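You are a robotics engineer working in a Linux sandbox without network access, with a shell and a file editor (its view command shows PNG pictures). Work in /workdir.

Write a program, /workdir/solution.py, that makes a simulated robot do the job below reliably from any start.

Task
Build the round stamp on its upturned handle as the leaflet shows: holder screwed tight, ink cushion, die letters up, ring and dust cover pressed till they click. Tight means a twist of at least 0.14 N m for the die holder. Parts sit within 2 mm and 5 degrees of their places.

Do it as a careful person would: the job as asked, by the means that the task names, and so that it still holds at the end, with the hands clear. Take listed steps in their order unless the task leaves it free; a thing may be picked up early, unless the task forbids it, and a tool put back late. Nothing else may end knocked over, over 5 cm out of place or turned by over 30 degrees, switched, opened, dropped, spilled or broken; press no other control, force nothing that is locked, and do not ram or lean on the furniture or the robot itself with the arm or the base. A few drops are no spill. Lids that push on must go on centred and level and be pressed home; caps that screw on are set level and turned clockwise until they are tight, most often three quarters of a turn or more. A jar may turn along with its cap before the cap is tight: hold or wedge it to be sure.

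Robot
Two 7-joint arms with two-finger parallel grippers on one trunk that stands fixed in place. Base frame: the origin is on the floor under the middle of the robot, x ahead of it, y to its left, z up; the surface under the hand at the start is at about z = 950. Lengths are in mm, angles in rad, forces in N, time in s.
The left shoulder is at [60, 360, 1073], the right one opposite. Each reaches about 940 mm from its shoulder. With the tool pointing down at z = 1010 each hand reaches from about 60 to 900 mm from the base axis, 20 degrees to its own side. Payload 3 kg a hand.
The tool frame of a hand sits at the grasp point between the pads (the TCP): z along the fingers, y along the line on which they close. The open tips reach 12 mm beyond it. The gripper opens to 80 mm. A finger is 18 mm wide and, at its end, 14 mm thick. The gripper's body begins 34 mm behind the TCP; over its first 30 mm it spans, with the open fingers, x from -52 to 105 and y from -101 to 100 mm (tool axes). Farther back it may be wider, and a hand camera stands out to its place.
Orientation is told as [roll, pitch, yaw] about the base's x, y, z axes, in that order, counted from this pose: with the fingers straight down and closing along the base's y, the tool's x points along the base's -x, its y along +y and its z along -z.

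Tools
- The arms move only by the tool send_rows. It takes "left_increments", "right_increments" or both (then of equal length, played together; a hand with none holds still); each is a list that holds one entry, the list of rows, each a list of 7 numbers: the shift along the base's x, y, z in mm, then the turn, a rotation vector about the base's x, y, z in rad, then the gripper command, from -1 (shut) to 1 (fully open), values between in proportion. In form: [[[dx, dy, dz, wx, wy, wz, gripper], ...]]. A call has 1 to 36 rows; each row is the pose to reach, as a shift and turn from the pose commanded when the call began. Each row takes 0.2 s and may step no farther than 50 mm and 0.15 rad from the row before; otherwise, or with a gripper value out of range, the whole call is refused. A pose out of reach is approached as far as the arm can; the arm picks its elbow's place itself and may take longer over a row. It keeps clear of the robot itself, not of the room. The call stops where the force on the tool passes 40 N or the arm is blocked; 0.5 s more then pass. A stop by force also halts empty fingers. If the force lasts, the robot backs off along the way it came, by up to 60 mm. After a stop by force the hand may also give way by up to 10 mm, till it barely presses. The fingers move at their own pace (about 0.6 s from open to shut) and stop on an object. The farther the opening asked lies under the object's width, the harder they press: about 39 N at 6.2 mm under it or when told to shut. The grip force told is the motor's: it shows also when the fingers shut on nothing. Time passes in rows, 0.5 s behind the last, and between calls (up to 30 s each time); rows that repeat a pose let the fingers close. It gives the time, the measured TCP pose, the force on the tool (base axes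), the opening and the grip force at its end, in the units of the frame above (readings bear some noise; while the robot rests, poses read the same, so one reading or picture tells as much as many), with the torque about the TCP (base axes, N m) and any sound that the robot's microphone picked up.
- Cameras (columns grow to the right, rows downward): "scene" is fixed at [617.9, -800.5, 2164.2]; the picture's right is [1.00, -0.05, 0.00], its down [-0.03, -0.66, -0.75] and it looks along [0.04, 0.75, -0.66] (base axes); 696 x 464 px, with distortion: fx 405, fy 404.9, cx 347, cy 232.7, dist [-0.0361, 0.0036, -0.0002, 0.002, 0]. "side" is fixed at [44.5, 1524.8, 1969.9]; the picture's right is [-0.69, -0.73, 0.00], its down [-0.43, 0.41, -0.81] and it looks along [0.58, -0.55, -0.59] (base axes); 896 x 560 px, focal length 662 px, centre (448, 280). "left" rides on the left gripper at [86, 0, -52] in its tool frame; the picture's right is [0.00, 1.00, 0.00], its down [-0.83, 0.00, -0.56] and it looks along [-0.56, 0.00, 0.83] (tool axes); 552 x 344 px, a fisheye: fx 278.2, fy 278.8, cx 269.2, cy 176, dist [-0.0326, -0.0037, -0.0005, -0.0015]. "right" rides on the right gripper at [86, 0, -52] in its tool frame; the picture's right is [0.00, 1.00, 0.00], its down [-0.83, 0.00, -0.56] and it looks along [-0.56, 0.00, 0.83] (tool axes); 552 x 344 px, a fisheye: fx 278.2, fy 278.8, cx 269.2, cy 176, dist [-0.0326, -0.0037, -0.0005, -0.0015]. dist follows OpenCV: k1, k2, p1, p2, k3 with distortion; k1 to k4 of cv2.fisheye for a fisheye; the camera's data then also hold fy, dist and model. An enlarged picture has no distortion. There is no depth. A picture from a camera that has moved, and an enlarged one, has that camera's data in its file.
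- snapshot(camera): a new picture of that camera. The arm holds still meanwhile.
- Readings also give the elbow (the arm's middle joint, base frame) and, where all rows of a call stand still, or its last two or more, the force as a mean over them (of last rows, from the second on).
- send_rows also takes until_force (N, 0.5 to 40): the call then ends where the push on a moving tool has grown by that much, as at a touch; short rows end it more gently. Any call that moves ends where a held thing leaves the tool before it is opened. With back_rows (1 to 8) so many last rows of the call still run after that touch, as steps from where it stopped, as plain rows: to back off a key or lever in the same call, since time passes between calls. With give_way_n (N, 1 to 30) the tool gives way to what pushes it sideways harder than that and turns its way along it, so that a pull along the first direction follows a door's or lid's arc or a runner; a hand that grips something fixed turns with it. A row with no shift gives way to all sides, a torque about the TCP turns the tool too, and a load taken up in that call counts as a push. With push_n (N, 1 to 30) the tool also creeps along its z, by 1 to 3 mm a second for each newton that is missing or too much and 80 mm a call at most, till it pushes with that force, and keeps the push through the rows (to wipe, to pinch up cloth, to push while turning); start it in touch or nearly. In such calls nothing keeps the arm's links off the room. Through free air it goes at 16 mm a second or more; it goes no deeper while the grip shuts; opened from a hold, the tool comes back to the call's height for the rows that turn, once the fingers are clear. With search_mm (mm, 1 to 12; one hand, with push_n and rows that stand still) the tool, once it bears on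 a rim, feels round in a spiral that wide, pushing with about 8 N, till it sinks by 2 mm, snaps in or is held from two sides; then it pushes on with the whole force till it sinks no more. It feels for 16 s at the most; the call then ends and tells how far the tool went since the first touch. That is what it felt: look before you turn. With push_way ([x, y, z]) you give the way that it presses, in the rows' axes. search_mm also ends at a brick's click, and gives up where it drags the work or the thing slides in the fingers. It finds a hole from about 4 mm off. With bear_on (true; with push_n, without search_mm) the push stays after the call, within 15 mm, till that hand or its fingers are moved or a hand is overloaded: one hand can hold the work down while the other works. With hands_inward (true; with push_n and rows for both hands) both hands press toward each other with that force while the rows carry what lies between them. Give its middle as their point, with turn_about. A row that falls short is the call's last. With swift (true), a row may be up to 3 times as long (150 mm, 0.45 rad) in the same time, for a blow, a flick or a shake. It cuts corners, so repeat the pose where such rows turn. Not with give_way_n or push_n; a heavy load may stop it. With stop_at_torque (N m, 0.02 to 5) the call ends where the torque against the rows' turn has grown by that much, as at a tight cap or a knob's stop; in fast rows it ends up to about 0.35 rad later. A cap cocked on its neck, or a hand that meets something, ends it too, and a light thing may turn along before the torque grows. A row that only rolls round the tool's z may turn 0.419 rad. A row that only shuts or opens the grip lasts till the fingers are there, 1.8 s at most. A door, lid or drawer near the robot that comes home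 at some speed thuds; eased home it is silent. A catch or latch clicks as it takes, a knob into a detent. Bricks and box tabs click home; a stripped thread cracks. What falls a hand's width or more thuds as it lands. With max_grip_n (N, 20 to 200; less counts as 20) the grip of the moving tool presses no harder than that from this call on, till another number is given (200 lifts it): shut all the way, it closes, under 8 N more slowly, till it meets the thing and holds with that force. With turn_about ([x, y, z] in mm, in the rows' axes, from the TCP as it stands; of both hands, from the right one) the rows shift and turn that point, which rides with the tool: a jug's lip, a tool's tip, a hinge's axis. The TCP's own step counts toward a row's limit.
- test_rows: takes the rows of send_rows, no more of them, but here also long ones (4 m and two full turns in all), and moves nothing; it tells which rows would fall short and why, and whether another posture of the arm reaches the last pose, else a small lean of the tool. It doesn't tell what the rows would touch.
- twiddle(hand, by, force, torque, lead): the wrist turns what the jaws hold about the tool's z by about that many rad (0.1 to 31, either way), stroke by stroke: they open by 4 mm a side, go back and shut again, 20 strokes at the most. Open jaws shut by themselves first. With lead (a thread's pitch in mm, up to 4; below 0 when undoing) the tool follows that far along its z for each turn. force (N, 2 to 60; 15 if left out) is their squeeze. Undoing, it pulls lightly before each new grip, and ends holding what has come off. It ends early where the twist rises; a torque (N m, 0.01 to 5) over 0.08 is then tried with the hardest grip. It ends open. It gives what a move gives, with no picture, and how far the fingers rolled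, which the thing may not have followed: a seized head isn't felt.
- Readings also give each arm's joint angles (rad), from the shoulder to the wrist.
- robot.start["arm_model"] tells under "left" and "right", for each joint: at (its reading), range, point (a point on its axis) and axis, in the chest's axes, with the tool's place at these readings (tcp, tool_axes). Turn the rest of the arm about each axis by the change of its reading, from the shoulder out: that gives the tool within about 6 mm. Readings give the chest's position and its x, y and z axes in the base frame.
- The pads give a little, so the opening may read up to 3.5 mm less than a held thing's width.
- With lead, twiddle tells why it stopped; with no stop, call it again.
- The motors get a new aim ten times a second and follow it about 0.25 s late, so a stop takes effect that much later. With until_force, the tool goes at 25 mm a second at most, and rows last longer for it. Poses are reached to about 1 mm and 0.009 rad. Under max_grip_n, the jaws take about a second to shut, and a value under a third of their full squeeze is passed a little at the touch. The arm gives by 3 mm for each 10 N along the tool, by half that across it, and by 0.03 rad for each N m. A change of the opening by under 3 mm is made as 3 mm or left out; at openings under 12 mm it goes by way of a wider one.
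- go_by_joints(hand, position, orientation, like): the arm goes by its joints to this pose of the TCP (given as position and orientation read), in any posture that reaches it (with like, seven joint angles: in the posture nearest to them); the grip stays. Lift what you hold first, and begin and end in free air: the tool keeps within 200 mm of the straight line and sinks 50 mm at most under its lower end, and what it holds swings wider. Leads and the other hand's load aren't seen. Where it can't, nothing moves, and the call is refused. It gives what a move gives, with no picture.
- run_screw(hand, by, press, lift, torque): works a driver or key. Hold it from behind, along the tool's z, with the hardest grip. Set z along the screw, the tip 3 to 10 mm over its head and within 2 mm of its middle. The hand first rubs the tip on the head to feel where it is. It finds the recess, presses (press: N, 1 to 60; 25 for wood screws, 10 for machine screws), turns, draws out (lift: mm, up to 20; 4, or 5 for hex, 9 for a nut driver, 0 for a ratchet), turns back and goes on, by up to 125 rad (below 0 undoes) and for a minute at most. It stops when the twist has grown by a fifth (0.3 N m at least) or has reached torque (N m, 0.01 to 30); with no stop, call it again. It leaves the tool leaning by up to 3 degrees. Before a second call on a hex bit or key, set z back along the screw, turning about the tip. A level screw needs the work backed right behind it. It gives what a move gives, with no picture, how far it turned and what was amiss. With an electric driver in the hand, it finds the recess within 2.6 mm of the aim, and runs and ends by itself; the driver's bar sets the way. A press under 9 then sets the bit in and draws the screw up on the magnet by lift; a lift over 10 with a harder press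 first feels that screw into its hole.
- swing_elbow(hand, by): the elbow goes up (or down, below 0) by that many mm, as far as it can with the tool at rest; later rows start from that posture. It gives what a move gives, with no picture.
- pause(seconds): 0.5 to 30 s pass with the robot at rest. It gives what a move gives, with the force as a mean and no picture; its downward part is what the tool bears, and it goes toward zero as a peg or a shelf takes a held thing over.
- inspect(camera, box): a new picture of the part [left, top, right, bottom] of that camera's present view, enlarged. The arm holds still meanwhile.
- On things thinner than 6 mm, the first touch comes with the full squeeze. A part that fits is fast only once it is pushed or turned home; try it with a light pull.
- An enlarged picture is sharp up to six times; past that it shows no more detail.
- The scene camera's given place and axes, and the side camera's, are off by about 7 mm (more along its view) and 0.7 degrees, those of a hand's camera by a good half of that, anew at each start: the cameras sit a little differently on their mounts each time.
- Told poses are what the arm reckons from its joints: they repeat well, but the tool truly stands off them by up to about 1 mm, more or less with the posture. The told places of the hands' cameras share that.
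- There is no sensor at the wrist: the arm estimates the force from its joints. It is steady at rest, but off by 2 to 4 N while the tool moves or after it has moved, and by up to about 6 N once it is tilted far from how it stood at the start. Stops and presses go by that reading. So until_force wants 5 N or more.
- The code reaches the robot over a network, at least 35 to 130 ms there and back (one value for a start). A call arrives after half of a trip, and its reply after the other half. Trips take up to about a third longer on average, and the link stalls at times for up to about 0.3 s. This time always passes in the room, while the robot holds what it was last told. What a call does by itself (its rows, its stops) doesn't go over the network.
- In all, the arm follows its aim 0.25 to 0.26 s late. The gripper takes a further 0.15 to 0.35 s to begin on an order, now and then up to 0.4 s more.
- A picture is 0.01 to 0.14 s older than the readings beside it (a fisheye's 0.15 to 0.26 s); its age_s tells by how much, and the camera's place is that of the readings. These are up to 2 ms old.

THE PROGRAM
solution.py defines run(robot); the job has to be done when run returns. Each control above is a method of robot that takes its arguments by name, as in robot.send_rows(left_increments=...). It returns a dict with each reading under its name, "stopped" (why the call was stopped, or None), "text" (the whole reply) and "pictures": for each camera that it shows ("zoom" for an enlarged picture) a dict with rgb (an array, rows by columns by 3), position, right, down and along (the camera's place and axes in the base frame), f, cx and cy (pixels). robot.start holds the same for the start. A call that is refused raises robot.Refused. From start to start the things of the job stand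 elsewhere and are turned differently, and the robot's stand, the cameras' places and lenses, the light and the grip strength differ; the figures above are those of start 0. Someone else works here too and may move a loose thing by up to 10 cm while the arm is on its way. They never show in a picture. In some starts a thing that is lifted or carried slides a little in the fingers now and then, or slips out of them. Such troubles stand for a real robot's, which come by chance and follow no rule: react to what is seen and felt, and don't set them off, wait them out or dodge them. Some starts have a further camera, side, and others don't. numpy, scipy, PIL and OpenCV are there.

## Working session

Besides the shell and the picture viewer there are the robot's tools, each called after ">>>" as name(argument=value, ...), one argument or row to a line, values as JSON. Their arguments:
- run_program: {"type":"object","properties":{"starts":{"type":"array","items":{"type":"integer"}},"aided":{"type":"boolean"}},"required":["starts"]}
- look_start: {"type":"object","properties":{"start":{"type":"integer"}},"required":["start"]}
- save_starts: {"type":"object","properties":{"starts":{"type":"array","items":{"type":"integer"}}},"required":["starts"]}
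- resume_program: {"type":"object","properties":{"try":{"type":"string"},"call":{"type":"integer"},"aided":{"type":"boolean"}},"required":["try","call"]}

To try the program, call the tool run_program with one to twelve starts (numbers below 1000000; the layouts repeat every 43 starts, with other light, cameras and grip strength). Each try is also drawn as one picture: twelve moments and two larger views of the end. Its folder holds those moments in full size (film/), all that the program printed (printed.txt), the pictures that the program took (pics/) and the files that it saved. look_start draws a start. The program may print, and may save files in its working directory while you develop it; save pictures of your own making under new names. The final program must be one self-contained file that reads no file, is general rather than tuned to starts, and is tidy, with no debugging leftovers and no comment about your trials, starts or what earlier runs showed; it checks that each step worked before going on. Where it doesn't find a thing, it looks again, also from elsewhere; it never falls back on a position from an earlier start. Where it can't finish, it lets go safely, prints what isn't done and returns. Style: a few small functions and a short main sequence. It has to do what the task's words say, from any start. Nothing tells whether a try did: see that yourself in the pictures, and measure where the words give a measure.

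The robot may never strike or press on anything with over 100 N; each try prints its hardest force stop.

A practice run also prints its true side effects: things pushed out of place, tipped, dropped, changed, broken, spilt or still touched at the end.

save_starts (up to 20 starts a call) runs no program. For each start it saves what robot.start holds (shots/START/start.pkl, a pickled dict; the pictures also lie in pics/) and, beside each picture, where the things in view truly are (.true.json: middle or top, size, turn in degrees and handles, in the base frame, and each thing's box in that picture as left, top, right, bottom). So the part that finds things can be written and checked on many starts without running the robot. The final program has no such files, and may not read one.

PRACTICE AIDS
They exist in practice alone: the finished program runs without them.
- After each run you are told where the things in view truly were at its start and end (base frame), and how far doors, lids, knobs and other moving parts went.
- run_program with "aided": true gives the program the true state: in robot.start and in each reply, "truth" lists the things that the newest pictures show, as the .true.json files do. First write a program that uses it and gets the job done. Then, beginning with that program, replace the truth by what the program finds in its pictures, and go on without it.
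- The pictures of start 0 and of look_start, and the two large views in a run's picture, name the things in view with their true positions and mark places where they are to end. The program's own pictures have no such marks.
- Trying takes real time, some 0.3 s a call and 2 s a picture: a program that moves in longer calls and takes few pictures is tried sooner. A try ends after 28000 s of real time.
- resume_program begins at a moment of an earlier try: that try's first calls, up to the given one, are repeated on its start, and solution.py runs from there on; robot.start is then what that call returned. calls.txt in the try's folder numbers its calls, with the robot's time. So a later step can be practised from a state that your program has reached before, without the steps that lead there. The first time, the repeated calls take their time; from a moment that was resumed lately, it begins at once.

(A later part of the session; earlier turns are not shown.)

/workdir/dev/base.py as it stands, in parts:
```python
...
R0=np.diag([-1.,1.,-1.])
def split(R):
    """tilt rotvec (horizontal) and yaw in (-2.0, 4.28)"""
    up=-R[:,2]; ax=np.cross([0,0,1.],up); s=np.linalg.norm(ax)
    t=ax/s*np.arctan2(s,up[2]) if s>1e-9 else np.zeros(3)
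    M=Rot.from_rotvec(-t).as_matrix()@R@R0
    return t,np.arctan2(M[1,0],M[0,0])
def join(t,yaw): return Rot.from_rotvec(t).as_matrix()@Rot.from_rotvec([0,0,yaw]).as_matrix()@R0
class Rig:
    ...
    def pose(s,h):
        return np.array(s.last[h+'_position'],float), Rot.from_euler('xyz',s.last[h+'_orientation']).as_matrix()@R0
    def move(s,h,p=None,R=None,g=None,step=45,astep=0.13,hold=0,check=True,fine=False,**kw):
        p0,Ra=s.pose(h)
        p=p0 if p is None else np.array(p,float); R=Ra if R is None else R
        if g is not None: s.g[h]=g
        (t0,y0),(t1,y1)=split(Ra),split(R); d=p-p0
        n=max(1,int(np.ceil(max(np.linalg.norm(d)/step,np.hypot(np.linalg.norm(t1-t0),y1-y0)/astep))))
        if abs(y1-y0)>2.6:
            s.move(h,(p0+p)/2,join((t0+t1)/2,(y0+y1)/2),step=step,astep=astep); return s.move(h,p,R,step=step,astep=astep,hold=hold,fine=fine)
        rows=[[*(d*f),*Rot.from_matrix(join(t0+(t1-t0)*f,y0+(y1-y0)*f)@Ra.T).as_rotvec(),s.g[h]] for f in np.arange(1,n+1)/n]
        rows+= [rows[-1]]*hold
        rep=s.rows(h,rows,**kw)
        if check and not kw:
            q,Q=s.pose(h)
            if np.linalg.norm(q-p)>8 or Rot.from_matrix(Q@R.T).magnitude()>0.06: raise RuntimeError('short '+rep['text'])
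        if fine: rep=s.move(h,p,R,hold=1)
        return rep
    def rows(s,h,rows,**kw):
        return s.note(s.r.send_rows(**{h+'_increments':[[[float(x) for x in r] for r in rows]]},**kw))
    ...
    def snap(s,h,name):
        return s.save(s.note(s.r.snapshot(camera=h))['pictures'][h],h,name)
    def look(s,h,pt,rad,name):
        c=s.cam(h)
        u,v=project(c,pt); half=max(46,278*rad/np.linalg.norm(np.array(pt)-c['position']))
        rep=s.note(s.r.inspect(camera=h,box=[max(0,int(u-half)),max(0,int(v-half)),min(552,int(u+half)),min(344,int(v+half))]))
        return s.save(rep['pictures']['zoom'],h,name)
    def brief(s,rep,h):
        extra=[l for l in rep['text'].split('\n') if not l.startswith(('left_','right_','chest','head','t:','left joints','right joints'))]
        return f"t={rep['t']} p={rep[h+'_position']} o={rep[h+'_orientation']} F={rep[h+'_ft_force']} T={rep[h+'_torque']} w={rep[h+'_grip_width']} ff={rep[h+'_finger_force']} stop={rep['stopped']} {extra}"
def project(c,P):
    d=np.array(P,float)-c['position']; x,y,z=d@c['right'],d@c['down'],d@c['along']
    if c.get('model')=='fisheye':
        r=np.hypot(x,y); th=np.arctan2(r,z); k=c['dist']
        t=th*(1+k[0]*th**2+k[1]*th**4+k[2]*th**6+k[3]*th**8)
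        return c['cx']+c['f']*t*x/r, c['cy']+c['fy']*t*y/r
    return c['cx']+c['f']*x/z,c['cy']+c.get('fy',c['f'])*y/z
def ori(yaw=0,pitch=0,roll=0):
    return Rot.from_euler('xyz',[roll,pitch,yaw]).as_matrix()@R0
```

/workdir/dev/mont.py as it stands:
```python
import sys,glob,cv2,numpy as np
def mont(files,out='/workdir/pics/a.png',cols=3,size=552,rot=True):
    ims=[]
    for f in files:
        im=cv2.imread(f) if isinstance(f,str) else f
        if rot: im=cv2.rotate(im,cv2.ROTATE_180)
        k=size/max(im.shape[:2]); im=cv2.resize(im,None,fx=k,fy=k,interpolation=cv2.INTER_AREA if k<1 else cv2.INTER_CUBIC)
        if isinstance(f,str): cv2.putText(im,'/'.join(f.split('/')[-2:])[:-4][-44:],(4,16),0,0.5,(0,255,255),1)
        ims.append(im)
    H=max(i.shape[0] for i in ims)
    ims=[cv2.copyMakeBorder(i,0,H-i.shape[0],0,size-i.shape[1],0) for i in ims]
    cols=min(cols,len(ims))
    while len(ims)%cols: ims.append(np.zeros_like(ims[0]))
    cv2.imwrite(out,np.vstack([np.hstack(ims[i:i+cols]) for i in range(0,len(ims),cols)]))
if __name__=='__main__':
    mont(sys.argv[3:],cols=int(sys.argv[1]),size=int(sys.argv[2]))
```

View /workdir/pics/a.png

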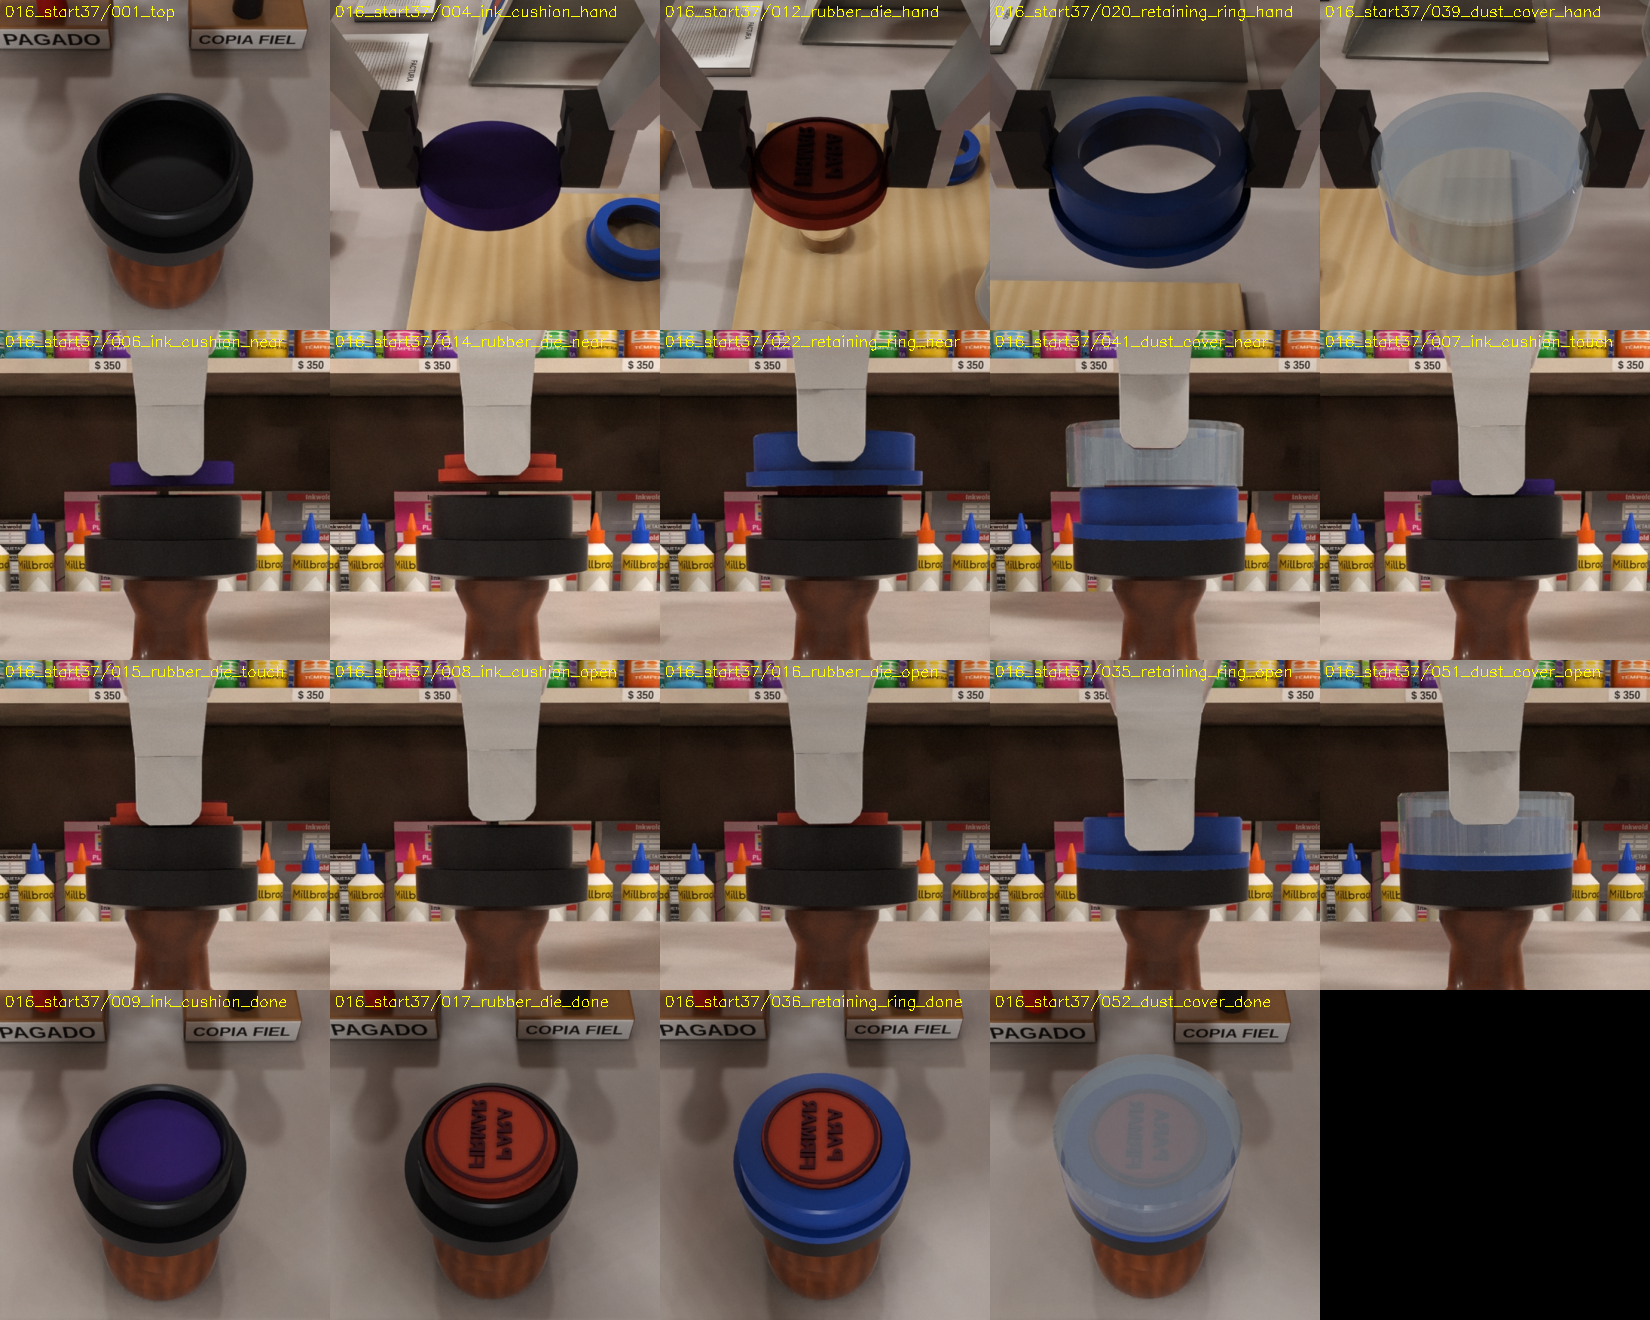

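```bash
cd /workdir && cat > solution.py <<'EOF'
import sys; sys.path.insert(0,'/workdir/dev')
from base import *
def run(robot):
    g=Rig(robot); h='right'
    for k in('left','right'): g.move(k,g.pose(k)[0]*[1,1,0]+[0,0,1290])
    g.move('left',[330,330,1290],ori(0))
    g.move('right',[400,-150,1200],ori(0),fine=True)
    g.move('left',[400,230,1290],ori(-np.pi/2,-0.98),fine=True)
    for y in (0,np.pi/2,np.pi):
        g.move('right',[400,-150,1200],ori(y),hold=2)
        z=g.look('left',[400,-150,1300],200,'hand')
    g.move('right',[400,-150,1200],ori(np.pi/2),g=0.2,hold=4)
    z=g.look('left',[400,-150,1230],90,'fingers')
    g.move('right',[400,-150,1200],ori(np.pi/2),g=1,hold=4)
    z=g.look('left',[400,-150,1230],120,'fingers')
    g.move('right',[400,-150,1200],ori(0),g=1,hold=4)
    z=g.look('left',[400,-150,1230],120,'fingers')
    g.move('left',[330,330,1290],ori(0))
    rep=robot.test_rows(right_increments=[[[300,100,0,0,0,0,1],[600,100,-100,0,0,0,1]]]); print(rep)
    rep=robot.test_rows(right_increments=[[[100,100,0,0,0,0,1],[100,100,-100,0,0,1,1]]]); print(rep)
    rep=robot.test_rows(right_increments=[[[100,100,0,0,0,-1.5,1],[100,100,-100,0,0,-3,1]]]); print(rep)
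    g.move('right',[330,-100,1060],ori(0,0.3),hold=2)
    for op in (1,0.3,-0.5):
        g.move(h,g=op,hold=5)
        p,R=g.pose(h); g.look(h,p+R@[0,0,3],60 if op>0 else 30,'pads')
    g.move('right',[400,-100,1260],ori(np.pi),g=1)
    for x,y in [(450,-200),(600,-50),(750,-200),(750,100)]:
        rep=g.move('right',[x,y,1260],Rot.from_rotvec([0,-0.55,0]).as_matrix()@ori(np.pi),hold=2); g.snap(h,'survey'); print(g.brief(rep,h),rep['right_elbow'],rep['right_joint angles'])
    print(robot.start['arm_model'])
EOF
```

```text
(no output)
```

>>> run_program(
  starts=[0],
  aided=true,
)

```text
start 0: the program crashed; ended at 25 s after 14 calls; force stops 0; side effects: none; picture: runs/017_start0/film.png
truly, at the start (base frame, mm): stamp handle middle [686.0, 52.0, 982.0], turned -61.0 degrees; ink cushion middle [686.0, -147.0, 973.0], turned -94.0 degrees; rubber die middle [680.0, -227.0, 974.0], turned -94.0 degrees; die holder middle [640.0, -55.0, 970.0], turned 42.0 degrees; retaining ring middle [761.0, -87.0, 966.0], turned -136.0 degrees; dust cover middle [812.0, -223.0, 966.0], turned 42.0 degrees; copia fiel stamp middle [558.0, -150.0, 980.0], turned -90.0 degrees; round stamp leaflet middle [751.0, 329.0, 1083.0], turned -92.0 degrees; invoice book middle [578.0, 150.0, 954.0], turned -90.0 degrees; ink pad middle [570.0, -280.0, 957.0], turned -90.0 degrees; pagado stamp middle [558.0, -50.0, 980.0], turned -90.0 degrees; order book middle [578.0, 350.0, 954.0], turned -90.0 degrees; stamp parts board middle [726.0, -150.0, 960.0], turned -94.0 degrees; highlighter middle [987.0, 124.0, 1051.0], turned 19.0 degrees; red jar lid middle [1015.0, 134.0, 1124.0], turned -90.0 degrees; highlighter middle [995.0, 156.0, 1038.0], turned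 -48.0 degrees
truly, at the end (base frame, mm): stamp handle middle [686.0, 52.0, 982.0], turned -61.0 degrees; ink cushion middle [686.0, -147.0, 973.0], turned -94.0 degrees; rubber die middle [680.0, -227.0, 974.0], turned -94.0 degrees; die holder middle [640.0, -55.0, 970.0], turned 42.0 degrees; retaining ring middle [761.0, -87.0, 966.0], turned -136.0 degrees; dust cover middle [812.0, -223.0, 966.0], turned 42.0 degrees; copia fiel stamp middle [558.0, -150.0, 980.0], turned -90.0 degrees; pagado stamp middle [558.0, -50.0, 980.0], turned -90.0 degrees; ink pad middle [570.0, -280.0, 957.0], turned -90.0 degrees; invoice book middle [578.0, 150.0, 954.0], turned -90.0 degrees; order book middle [578.0, 350.0, 954.0], turned -90.0 degrees; stamp parts board middle [726.0, -150.0, 960.0], turned -94.0 degrees; round stamp leaflet middle [751.0, 329.0, 1083.0], turned -92.0 degrees
Traceback (most recent call last):
  File "solution.py", line 12, in run
    g.move('right',[400,-150,1200],ori(np.pi/2),g=0.2,hold=4)
    ~~~~~~^^^^^^^^^^^^^^^^^^^^^^^^^^^^^^^^^^^^^^^^^^^^^^^^^^^
  File "/workdir/dev/base.py", line 31, in move
    s.move(h,(p0+p)/2,join((t0+t1)/2,(y0+y1)/2),step=step,astep=astep); return s.move(h,p,R,step=step,astep=astep,hold=hold,fine=fine)
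    ~~~~~~^^^^^^^^^^^^^^^^^^^^^^^^^^^^^^^^^^^^^^^^^^^^^^^^^^^^^^^^^^^^
  File "/workdir/dev/base.py", line 37, in move
    if np.linalg.norm(q-p)>8 or Rot.from_matrix(Q@R.T).magnitude()>0.06: raise RuntimeError('short '+rep['text'])
                                                                         ^^^^^^^^^^^^^^^^^^^^^^^^^^^^^^^^^^^^^^^^
RuntimeError: short t: 25.2
left_position: [399.9, 229.9, 1290.0]
left_orientation: [-0.011, -0.977, -1.56]
left_ft_force: [-1.4, 1.2, -1.3]
left_torque: [-0.09, -0.24, 0.07]
left_grip_width: 80.0
left_finger_force: 0.1
left_joint angles: [0.808, -0.911, -0.585, 2.412, 0.487, 1.208, -1.328]
left_elbow: [-50.9, 540.9, 1321.0]
right_position: [398.3, -149.5, 1201.8]
right_orientation: [-0.003, -0.005, -0.916]
right_ft_force: [-1.8, -1.8, -0.6]
right_torque: [0.29, -0.08, 0.08]
right_grip_width: 48.0
right_finger_force: 0.0
right_joint angles: [2.672, -1.721, -0.63, 2.072, -1.161, 2.461, -3.644]
right_elbow: [370.4, -461.8, 1092.0]
right hand out of reach, approached as far as the arm can: row 19 (row 19: joint 2, 7 at its end (1 is at the shoulder); short by 2.0 mm and 0.14 rad)
right joints allow a turn about the tool's z of: [6.283, 0.0]
chest position: [-0.1, -0.1, 1073.1]
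chest axes: [[1.0, 0.0, 0.0], [0.0, 1.0, -0.0001], [0.0, 0.0001, 1.0]]
```

```bash
cd /workdir && python3 - <<'EOF'
import re
s=open('dev/base.py').read()
s=s.replace('''def split(R):''','''def split(R,mid=1.14):''').replace("return t,np.arctan2(M[1,0],M[0,0])","return t,(np.arctan2(M[1,0],M[0,0])-mid+np.pi)%(2*np.pi)+mid-np.pi")
s=s.replace("(t0,y0),(t1,y1)=split(Ra),split(R); d=p-p0","mid=1.14 if h=='right' else -1.14\n        (t0,y0),(t1,y1)=split(Ra,mid),split(R,mid); d=p-p0")
open('dev/base.py','w').write(s)
s=open('solution.py').read()
s+='''    g.move('right',[400,-100,1260],ori(0)); g.move('right',[330,-100,1060],ori(0),hold=2)
    cmd=np.array([330,-100,1060.])
    for d in [(0,0,0)]*2+[(0.3,0,0)]*5+[(-0.3,0,0)]*5+[(0,0.3,0)]*4+[(0,-0.3,0)]*4+[(0,0,-1)]*6+[(0,0,1)]*4+[(0,0,-10)]*2+[(0,0,10)]*2:
        rep=g.rows(h,[[*d,0,0,0,1]]); cmd+=d
        print(d,np.round(g.pose(h)[0]-cmd,1),rep['right_orientation'],rep['right_ft_force'],rep['t'])
'''
open('solution.py','w').write(s)
EOF
```

```text
(no output)
```

>>> run_program(
  starts=[0],
  aided=true,
)

```text
start 0: the program crashed; ended at 59 s after 39 calls; force stops 0; side effects: none; picture: runs/018_start0/film.png
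truly, at the start (base frame, mm): stamp handle middle [686.0, 52.0, 982.0], turned -61.0 degrees; ink cushion middle [686.0, -147.0, 973.0], turned -94.0 degrees; rubber die middle [680.0, -227.0, 974.0], turned -94.0 degrees; die holder middle [640.0, -55.0, 970.0], turned 42.0 degrees; retaining ring middle [761.0, -87.0, 966.0], turned -136.0 degrees; dust cover middle [812.0, -223.0, 966.0], turned 42.0 degrees; copia fiel stamp middle [558.0, -150.0, 980.0], turned -90.0 degrees; round stamp leaflet middle [751.0, 329.0, 1083.0], turned -92.0 degrees; invoice book middle [578.0, 150.0, 954.0], turned -90.0 degrees; ink pad middle [570.0, -280.0, 957.0], turned -90.0 degrees; pagado stamp middle [558.0, -50.0, 980.0], turned -90.0 degrees; order book middle [578.0, 350.0, 954.0], turned -90.0 degrees; stamp parts board middle [726.0, -150.0, 960.0], turned -94.0 degrees; highlighter middle [987.0, 124.0, 1051.0], turned 19.0 degrees; red jar lid middle [1015.0, 134.0, 1124.0], turned -90.0 degrees; highlighter middle [995.0, 156.0, 1038.0], turned -48.0 degrees
truly, at the end (base frame, mm): stamp handle middle [686.0, 52.0, 982.0], turned -61.0 degrees; ink cushion middle [686.0, -147.0, 973.0], turned -94.0 degrees; rubber die middle [680.0, -227.0, 974.0], turned -94.0 degrees; die holder middle [640.0, -55.0, 970.0], turned 42.0 degrees; retaining ring middle [761.0, -87.0, 966.0], turned -136.0 degrees; dust cover middle [812.0, -223.0, 966.0], turned 42.0 degrees; red jar lid middle [1015.0, 134.0, 1124.0], turned -90.0 degrees; highlighter middle [987.0, 124.0, 1051.0], turned 19.0 degrees; fineliner middle [1006.0, 18.0, 1045.0], turned -90.0 degrees; fineliner middle [1006.0, 2.0, 1045.0], turned -90.0 degrees; highlighter middle [995.0, 156.0, 1038.0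], turned -48.0 degrees; fineliner middle [1006.0, -14.0, 1045.0], turned -90.0 degrees; highlighter middle [1015.0, 134.0, 1051.0], turned 19.0 degrees; round stamp leaflet middle [751.0, 329.0, 1083.0], turned -92.0 degrees; highlighter middle [1003.0, 106.0, 1025.0], turned -115.0 degrees; fineliner middle [1006.0, -30.0, 1045.0], turned -90.0 degrees
truly, parts that move: tape dispenser roll turns from 0 (shut) to 360 (open) degrees: 0 at the start, 0 to 0 on the way, 0 at the end
 8.0], 'yaw': -90.0, 'tilt': 0, 'foot_top_z': [950.0, 958.0]}, {'name': 'invoice book', 'centre': [578.0, 150.0, 954.0], 'size': [150.0, 85.0, 8.0], 'yaw': -90.0, 'tilt': 0, 'foot_top_z': [950.0, 958.0]}], 'pictures': {}}
t=52.1 p=[449.7, -200.1, 1260.5] o=[-0.002, 0.554, 3.138] F=[-0.4, 1.4, 0.7] T=[-0.24, 0.08, 0.07] w=80.0 ff=0.1 stop=None [] [-54.9, -453.2, 1364.1] [0.62, -0.723, -0.108, 2.41, -0.405, 0.991, -2.473]
t=54.2 p=[600.3, -49.7, 1259.9] o=[-0.002, 0.554, 3.14] F=[-0.2, 1.0, 0.4] T=[-0.22, -0.15, -0.1] w=80.0 ff=0.0 stop=None [] [110.0, -328.2, 1394.0] [0.649, -0.072, -0.059, 1.834, -0.375, 0.939, -2.395]
t=56.3 p=[749.8, -200.2, 1259.4] o=[0.0, 0.546, 3.142] F=[-1.5, 1.5, 0.4] T=[-0.09, -0.02, -0.05] w=80.0 ff=0.1 stop=None [] [189.0, -317.9, 1369.9] [0.442, 0.176, -0.209, 1.553, -0.115, 0.888, -2.848]
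Traceback (most recent call last):
  File "solution.py", line 28, in run
    rep=g.move('right',[x,y,1260],Rot.from_rotvec([0,-0.55,0]).as_matrix()@ori(np.pi),hold=2); g.snap(h,'survey'); print(g.brief(rep,h),rep['right_elbow'],rep['right_joint angles'])
  File "/workdir/dev/base.py", line 38, in move
    if np.linalg.norm(q-p)>8 or Rot.from_matrix(Q@R.T).magnitude()>0.06: raise RuntimeError('short '+rep['text'])
                                                                         ^^^^^^^^^^^^^^^^^^^^^^^^^^^^^^^^^^^^^^^^
RuntimeError: short t: 58.7
left_position: [330.2, 330.1, 1290.3]
left_orientation: [0.002, 0.002, 0.003]
left_ft_force: [-1.2, -0.4, 0.2]
left_torque: [0.08, -0.02, -0.13]
left_grip_width: 80.0
left_finger_force: 0.1
left_joint angles: [0.133, -0.834, -0.012, 2.222, -0.01, 1.754, 0.127]
left_elbow: [-116.9, 385.1, 1346.1]
right_position: [748.5, 67.4, 1258.9]
right_orientation: [0.0, 0.546, -3.142]
right_ft_force: [0.0, -0.1, 0.6]
right_torque: [0.02, -0.1, 0.06]
right_grip_width: 80.0
right_finger_force: 0.1
right_joint angles: [0.679, 0.841, -0.168, 0.485, -0.175, 1.365, -2.55]
right_elbow: [294.0, -189.0, 1223.1]
right hand out of reach, approached as far as the arm can: row 7 (row 7: the arm is stretched; short by 33.0 mm and 0.0 rad)
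right joints allow a turn about the tool's z of: [4.712, -1.047]
chest position: [-0.1, -0.1, 1073.1]
chest axes: [[1.0, 0.0001, 0.0], [-0.0001, 1.0, 0.0], [0.0, 0.0, 1.0]]
```

```bash
cd /workdir && cut -c1-700 runs/018_start0/printed.txt | head -4; python3 dev/mont.py 4 420 runs/018_start0/0*.png
```

```text
{'stopped': None, 'text': 'right hand would fall short: row 2 (row 2: the arm is stretched; short by 293.0 mm and 0.0 rad; no clear posture reaches the last pose from here)', 'right hand would fall short': 'row 2 (row 2: the arm is stretched; short by 293.0 mm and 0.0 rad; no clear posture reaches the last pose from here)', 'truth': [{'name': 'stamp handle', 'centre': [686.0, 52.0, 982.0], 'size': [46.0, 46.0, 64.0], 'yaw': -61.0, 'tilt': 0, 'foot_top_z': [950.0, 1014.0]}, {'name': 'ink cushion', 'centre': [686.0, -147.0, 973.0], 'size': [38.0, 38.0, 7.0], 'yaw': -94.0, 'tilt': 0, 'foot_top_z': [970.0, 977.0]}, {'name': 'rubber die', 'centre': [680.0, -227.0, 974.0], 'size': [38.0, 38.0, 9.0
{'stopped': None, 'text': 'every row is in reach', 'every row is in reach': '', 'truth': [{'name': 'stamp handle', 'centre': [686.0, 52.0, 982.0], 'size': [46.0, 46.0, 64.0], 'yaw': -61.0, 'tilt': 0, 'foot_top_z': [950.0, 1014.0]}, {'name': 'ink cushion', 'centre': [686.0, -147.0, 973.0], 'size': [38.0, 38.0, 7.0], 'yaw': -94.0, 'tilt': 0, 'foot_top_z': [970.0, 977.0]}, {'name': 'rubber die', 'centre': [680.0, -227.0, 974.0], 'size': [38.0, 38.0, 9.0], 'yaw': -94.0, 'tilt': 0, 'foot_top_z': [970.0, 979.0]}, {'name': 'die holder', 'centre': [640.0, -55.0, 970.0], 'size': [54.0, 54.0, 24.0], 'yaw': 42.0, 'tilt': 17, 'foot_top_z': [947.0, 993.0]}, {'name': 'retaining ring', 'centre': [761.0, -8
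{'stopped': None, 'text': 'right hand would fall short: row 2 (row 2: joint 2, 7 at its end (1 is at the shoulder); short by 45.0 mm and 0.681 rad; another posture of the arm reaches the last pose)', 'right hand would fall short': 'row 2 (row 2: joint 2, 7 at its end (1 is at the shoulder); short by 45.0 mm and 0.681 rad; another posture of the arm reaches the last pose)', 'truth': [{'name': 'stamp handle', 'centre': [686.0, 52.0, 982.0], 'size': [46.0, 46.0, 64.0], 'yaw': -61.0, 'tilt': 0, 'foot_top_z': [950.0, 1014.0]}, {'name': 'ink cushion', 'centre': [686.0, -147.0, 973.0], 'size': [38.0, 38.0, 7.0], 'yaw': -94.0, 'tilt': 0, 'foot_top_z': [970.0, 977.0]}, {'name': 'rubber die', 'centre'
t=52.1 p=[449.7, -200.1, 1260.5] o=[-0.002, 0.554, 3.138] F=[-0.4, 1.4, 0.7] T=[-0.24, 0.08, 0.07] w=80.0 ff=0.1 stop=None [] [-54.9, -453.2, 1364.1] [0.62, -0.723, -0.108, 2.41, -0.405, 0.991, -2.473]
```

View /workdir/pics/a.png

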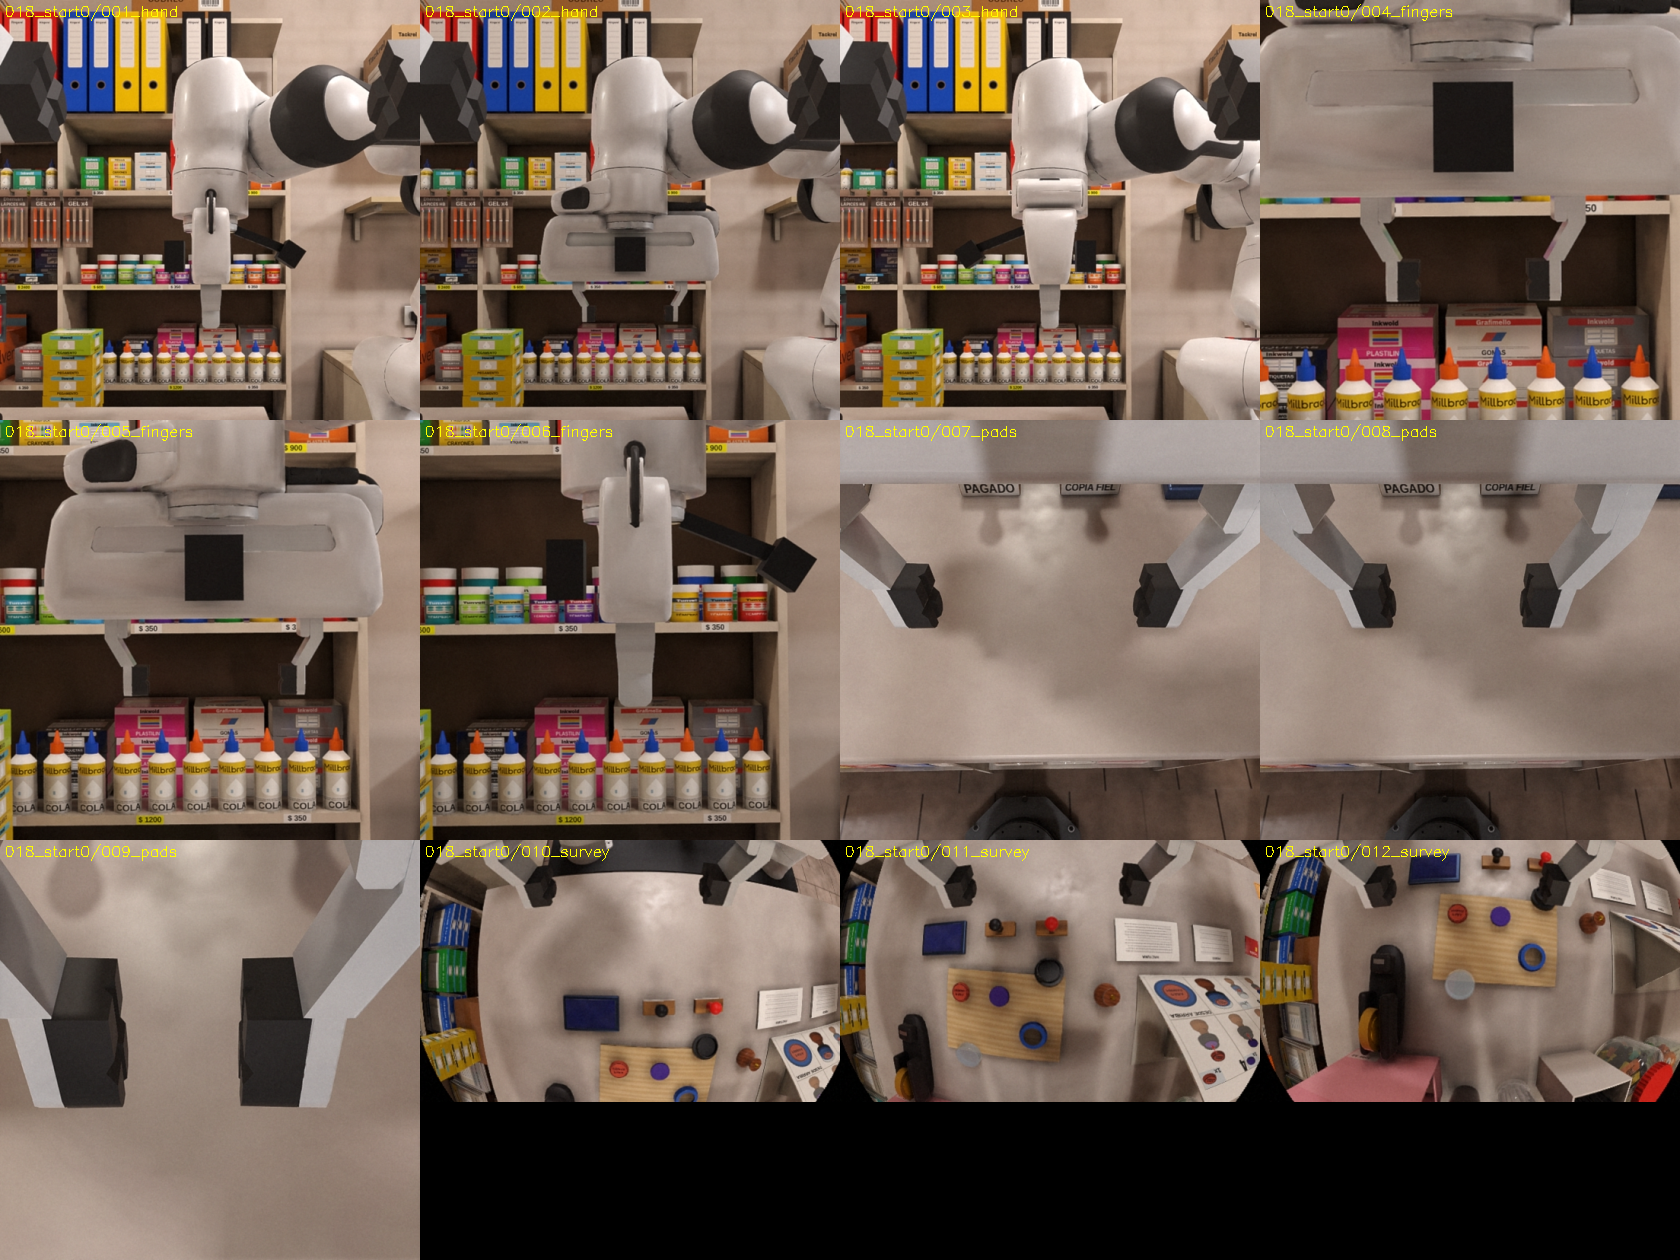

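```bash
cd /workdir && cat > dev/grid1.py <<'EOF'
import sys; sys.path.insert(0,'dev')
from base import *
from mont import mont
out=[]
for f,yaw in [('001_hand',0),('002_hand',np.pi/2),('005_fingers',np.pi/2),('006_fingers',0)]:
    z=pickle.load(open(f'runs/018_start0/{f}.pkl','rb'))
    p=np.array(z['last']['right_position']);R=Rot.from_euler('xyz',z['last']['right_orientation']).as_matrix()@R0
    k=1.5; im=cv2.resize(z['rgb'][...,::-1],None,fx=k,fy=k); im=cv2.rotate(im,cv2.ROTATE_180); H,W=im.shape[:2]
    def px(q):
        u,v=project(z,p+R@np.array(q,float)); return int(W-1-u*k),int(H-1-v*k)
    ax=np.array([1,0,0]) if yaw==0 else np.array([0,1,0])
    st=50 if 'hand' in f else 20
    for a in np.arange(-10*st,10*st+1,st):
        if abs(a)>260: continue
        cv2.line(im,px(ax*a+[0,0,40]),px(ax*a+[0,0,-300]),(0,255,0),1); cv2.putText(im,str(a),px(ax*a+[0,0,40]),0,0.4,(0,255,255),1)
    for b in np.arange(-300,41,st):
        cv2.line(im,px(ax*-260+[0,0,b]),px(ax*260+[0,0,b]),(0,255,0),1); cv2.putText(im,str(b),px(ax*-100+[0,0,b]),0,0.4,(0,255,255),1)
    out.append(im)
mont(out,cols=2,size=828,rot=False)
EOF
python3 dev/grid1.py; python3 -c "
import pickle,pprint
pprint.pprint(pickle.load(open('shots/0/start.pkl','rb'))['arm_model']['right'])"
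```

```text
{'at': [0.16546, -0.32009, 0.15848, 2.07432, 0.05114, 1.38352, 0.30561],
 'axis': [[0.0, 0.0, 1.0],
          [-0.1647, 0.9864, 0.0],
          [-0.3104, -0.0518, 0.9492],
          [-0.3103, 0.9494, -0.0496],
          [0.9368, 0.2965, -0.1859],
          [-0.3016, 0.9534, 0.0005],
          [0.0001, 0.0006, -1.0]],
 'point': [[60.0, -360.0, 0.0],
           [60.0, -360.0, 0.0],
           [-38.1, -376.4, 299.9],
           [36.0, -350.8, 325.6],
           [409.1, -228.4, 335.2],
           [409.1, -228.4, 335.2],
           [493.0, -201.8, 228.2]],
 'range': [[-2.86234, 2.86234],
           [-1.72788, 1.72788],
           [-2.86234, 2.86234],
           [0.10472, 3.03687],
           [-2.86234, 2.86234],
           [-0.57596, 3.12414],
           [-3.64774, 2.07694]],
 'slides': [False, False, False, False, False, False, False],
 'tcp': [493.0, -201.7, 128.2],
 'tool_axes': [[-1.0, -0.0008, -0.0001],
               [-0.0008, 1.0, 0.0006],
               [0.0001, 0.0006, -1.0]]}
```

View /workdir/pics/a.png

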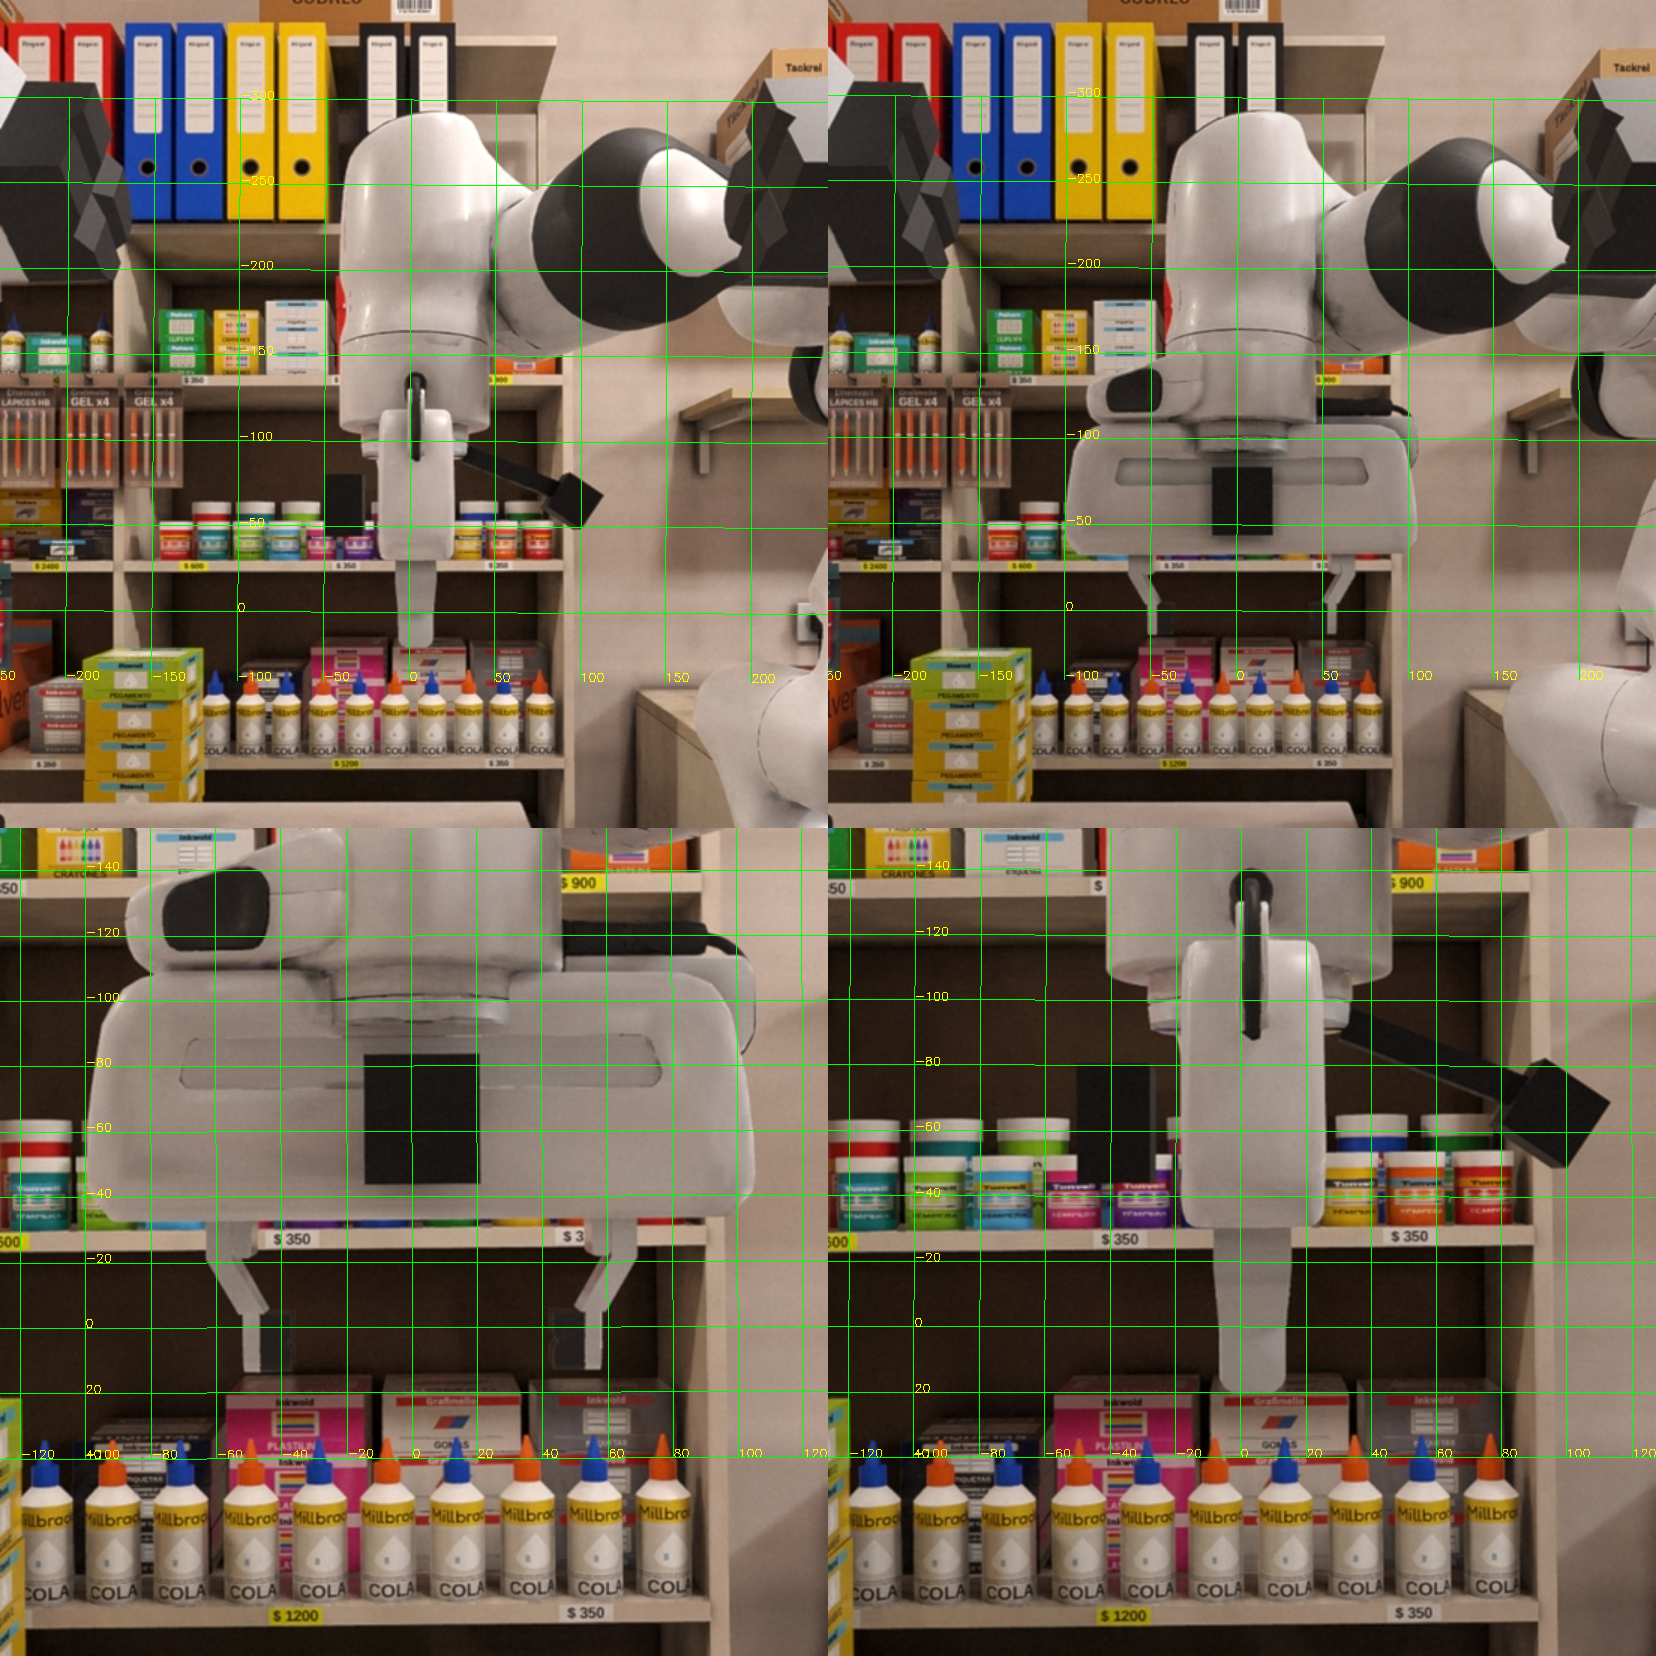

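```bash
cd /workdir && cat > dev/grid2.py <<'EOF'
import sys; sys.path.insert(0,'dev')
from base import *
from mont import mont
out=[]
for f in ['006_ink_cushion_near','014_rubber_die_near','022_retaining_ring_near','041_dust_cover_near']:
    z=pickle.load(open(f'runs/016_start37/{f}.pkl','rb'))
    print(z['position'],z['along'],z['f'])
    im=(np.clip((z['rgb'][...,::-1]/255.)**0.6,0,1)*255).astype(np.uint8)[60:460,76:476]
    out.append(im)
mont(out,cols=2,size=800)
EOF
python3 dev/grid2.py
```

```text
[ 328.9  230.4 1029. ] [ 9.000e-04 -9.627e-01 -2.708e-01] 1510.1
[ 328.9  230.4 1029.1] [ 0.001  -0.9627 -0.2709] 1510.1
[ 328.9  230.4 1029. ] [ 0.001  -0.9627 -0.2708] 1510.1
[ 328.9  230.4 1029. ] [ 0.001  -0.9627 -0.2708] 1510.1
```

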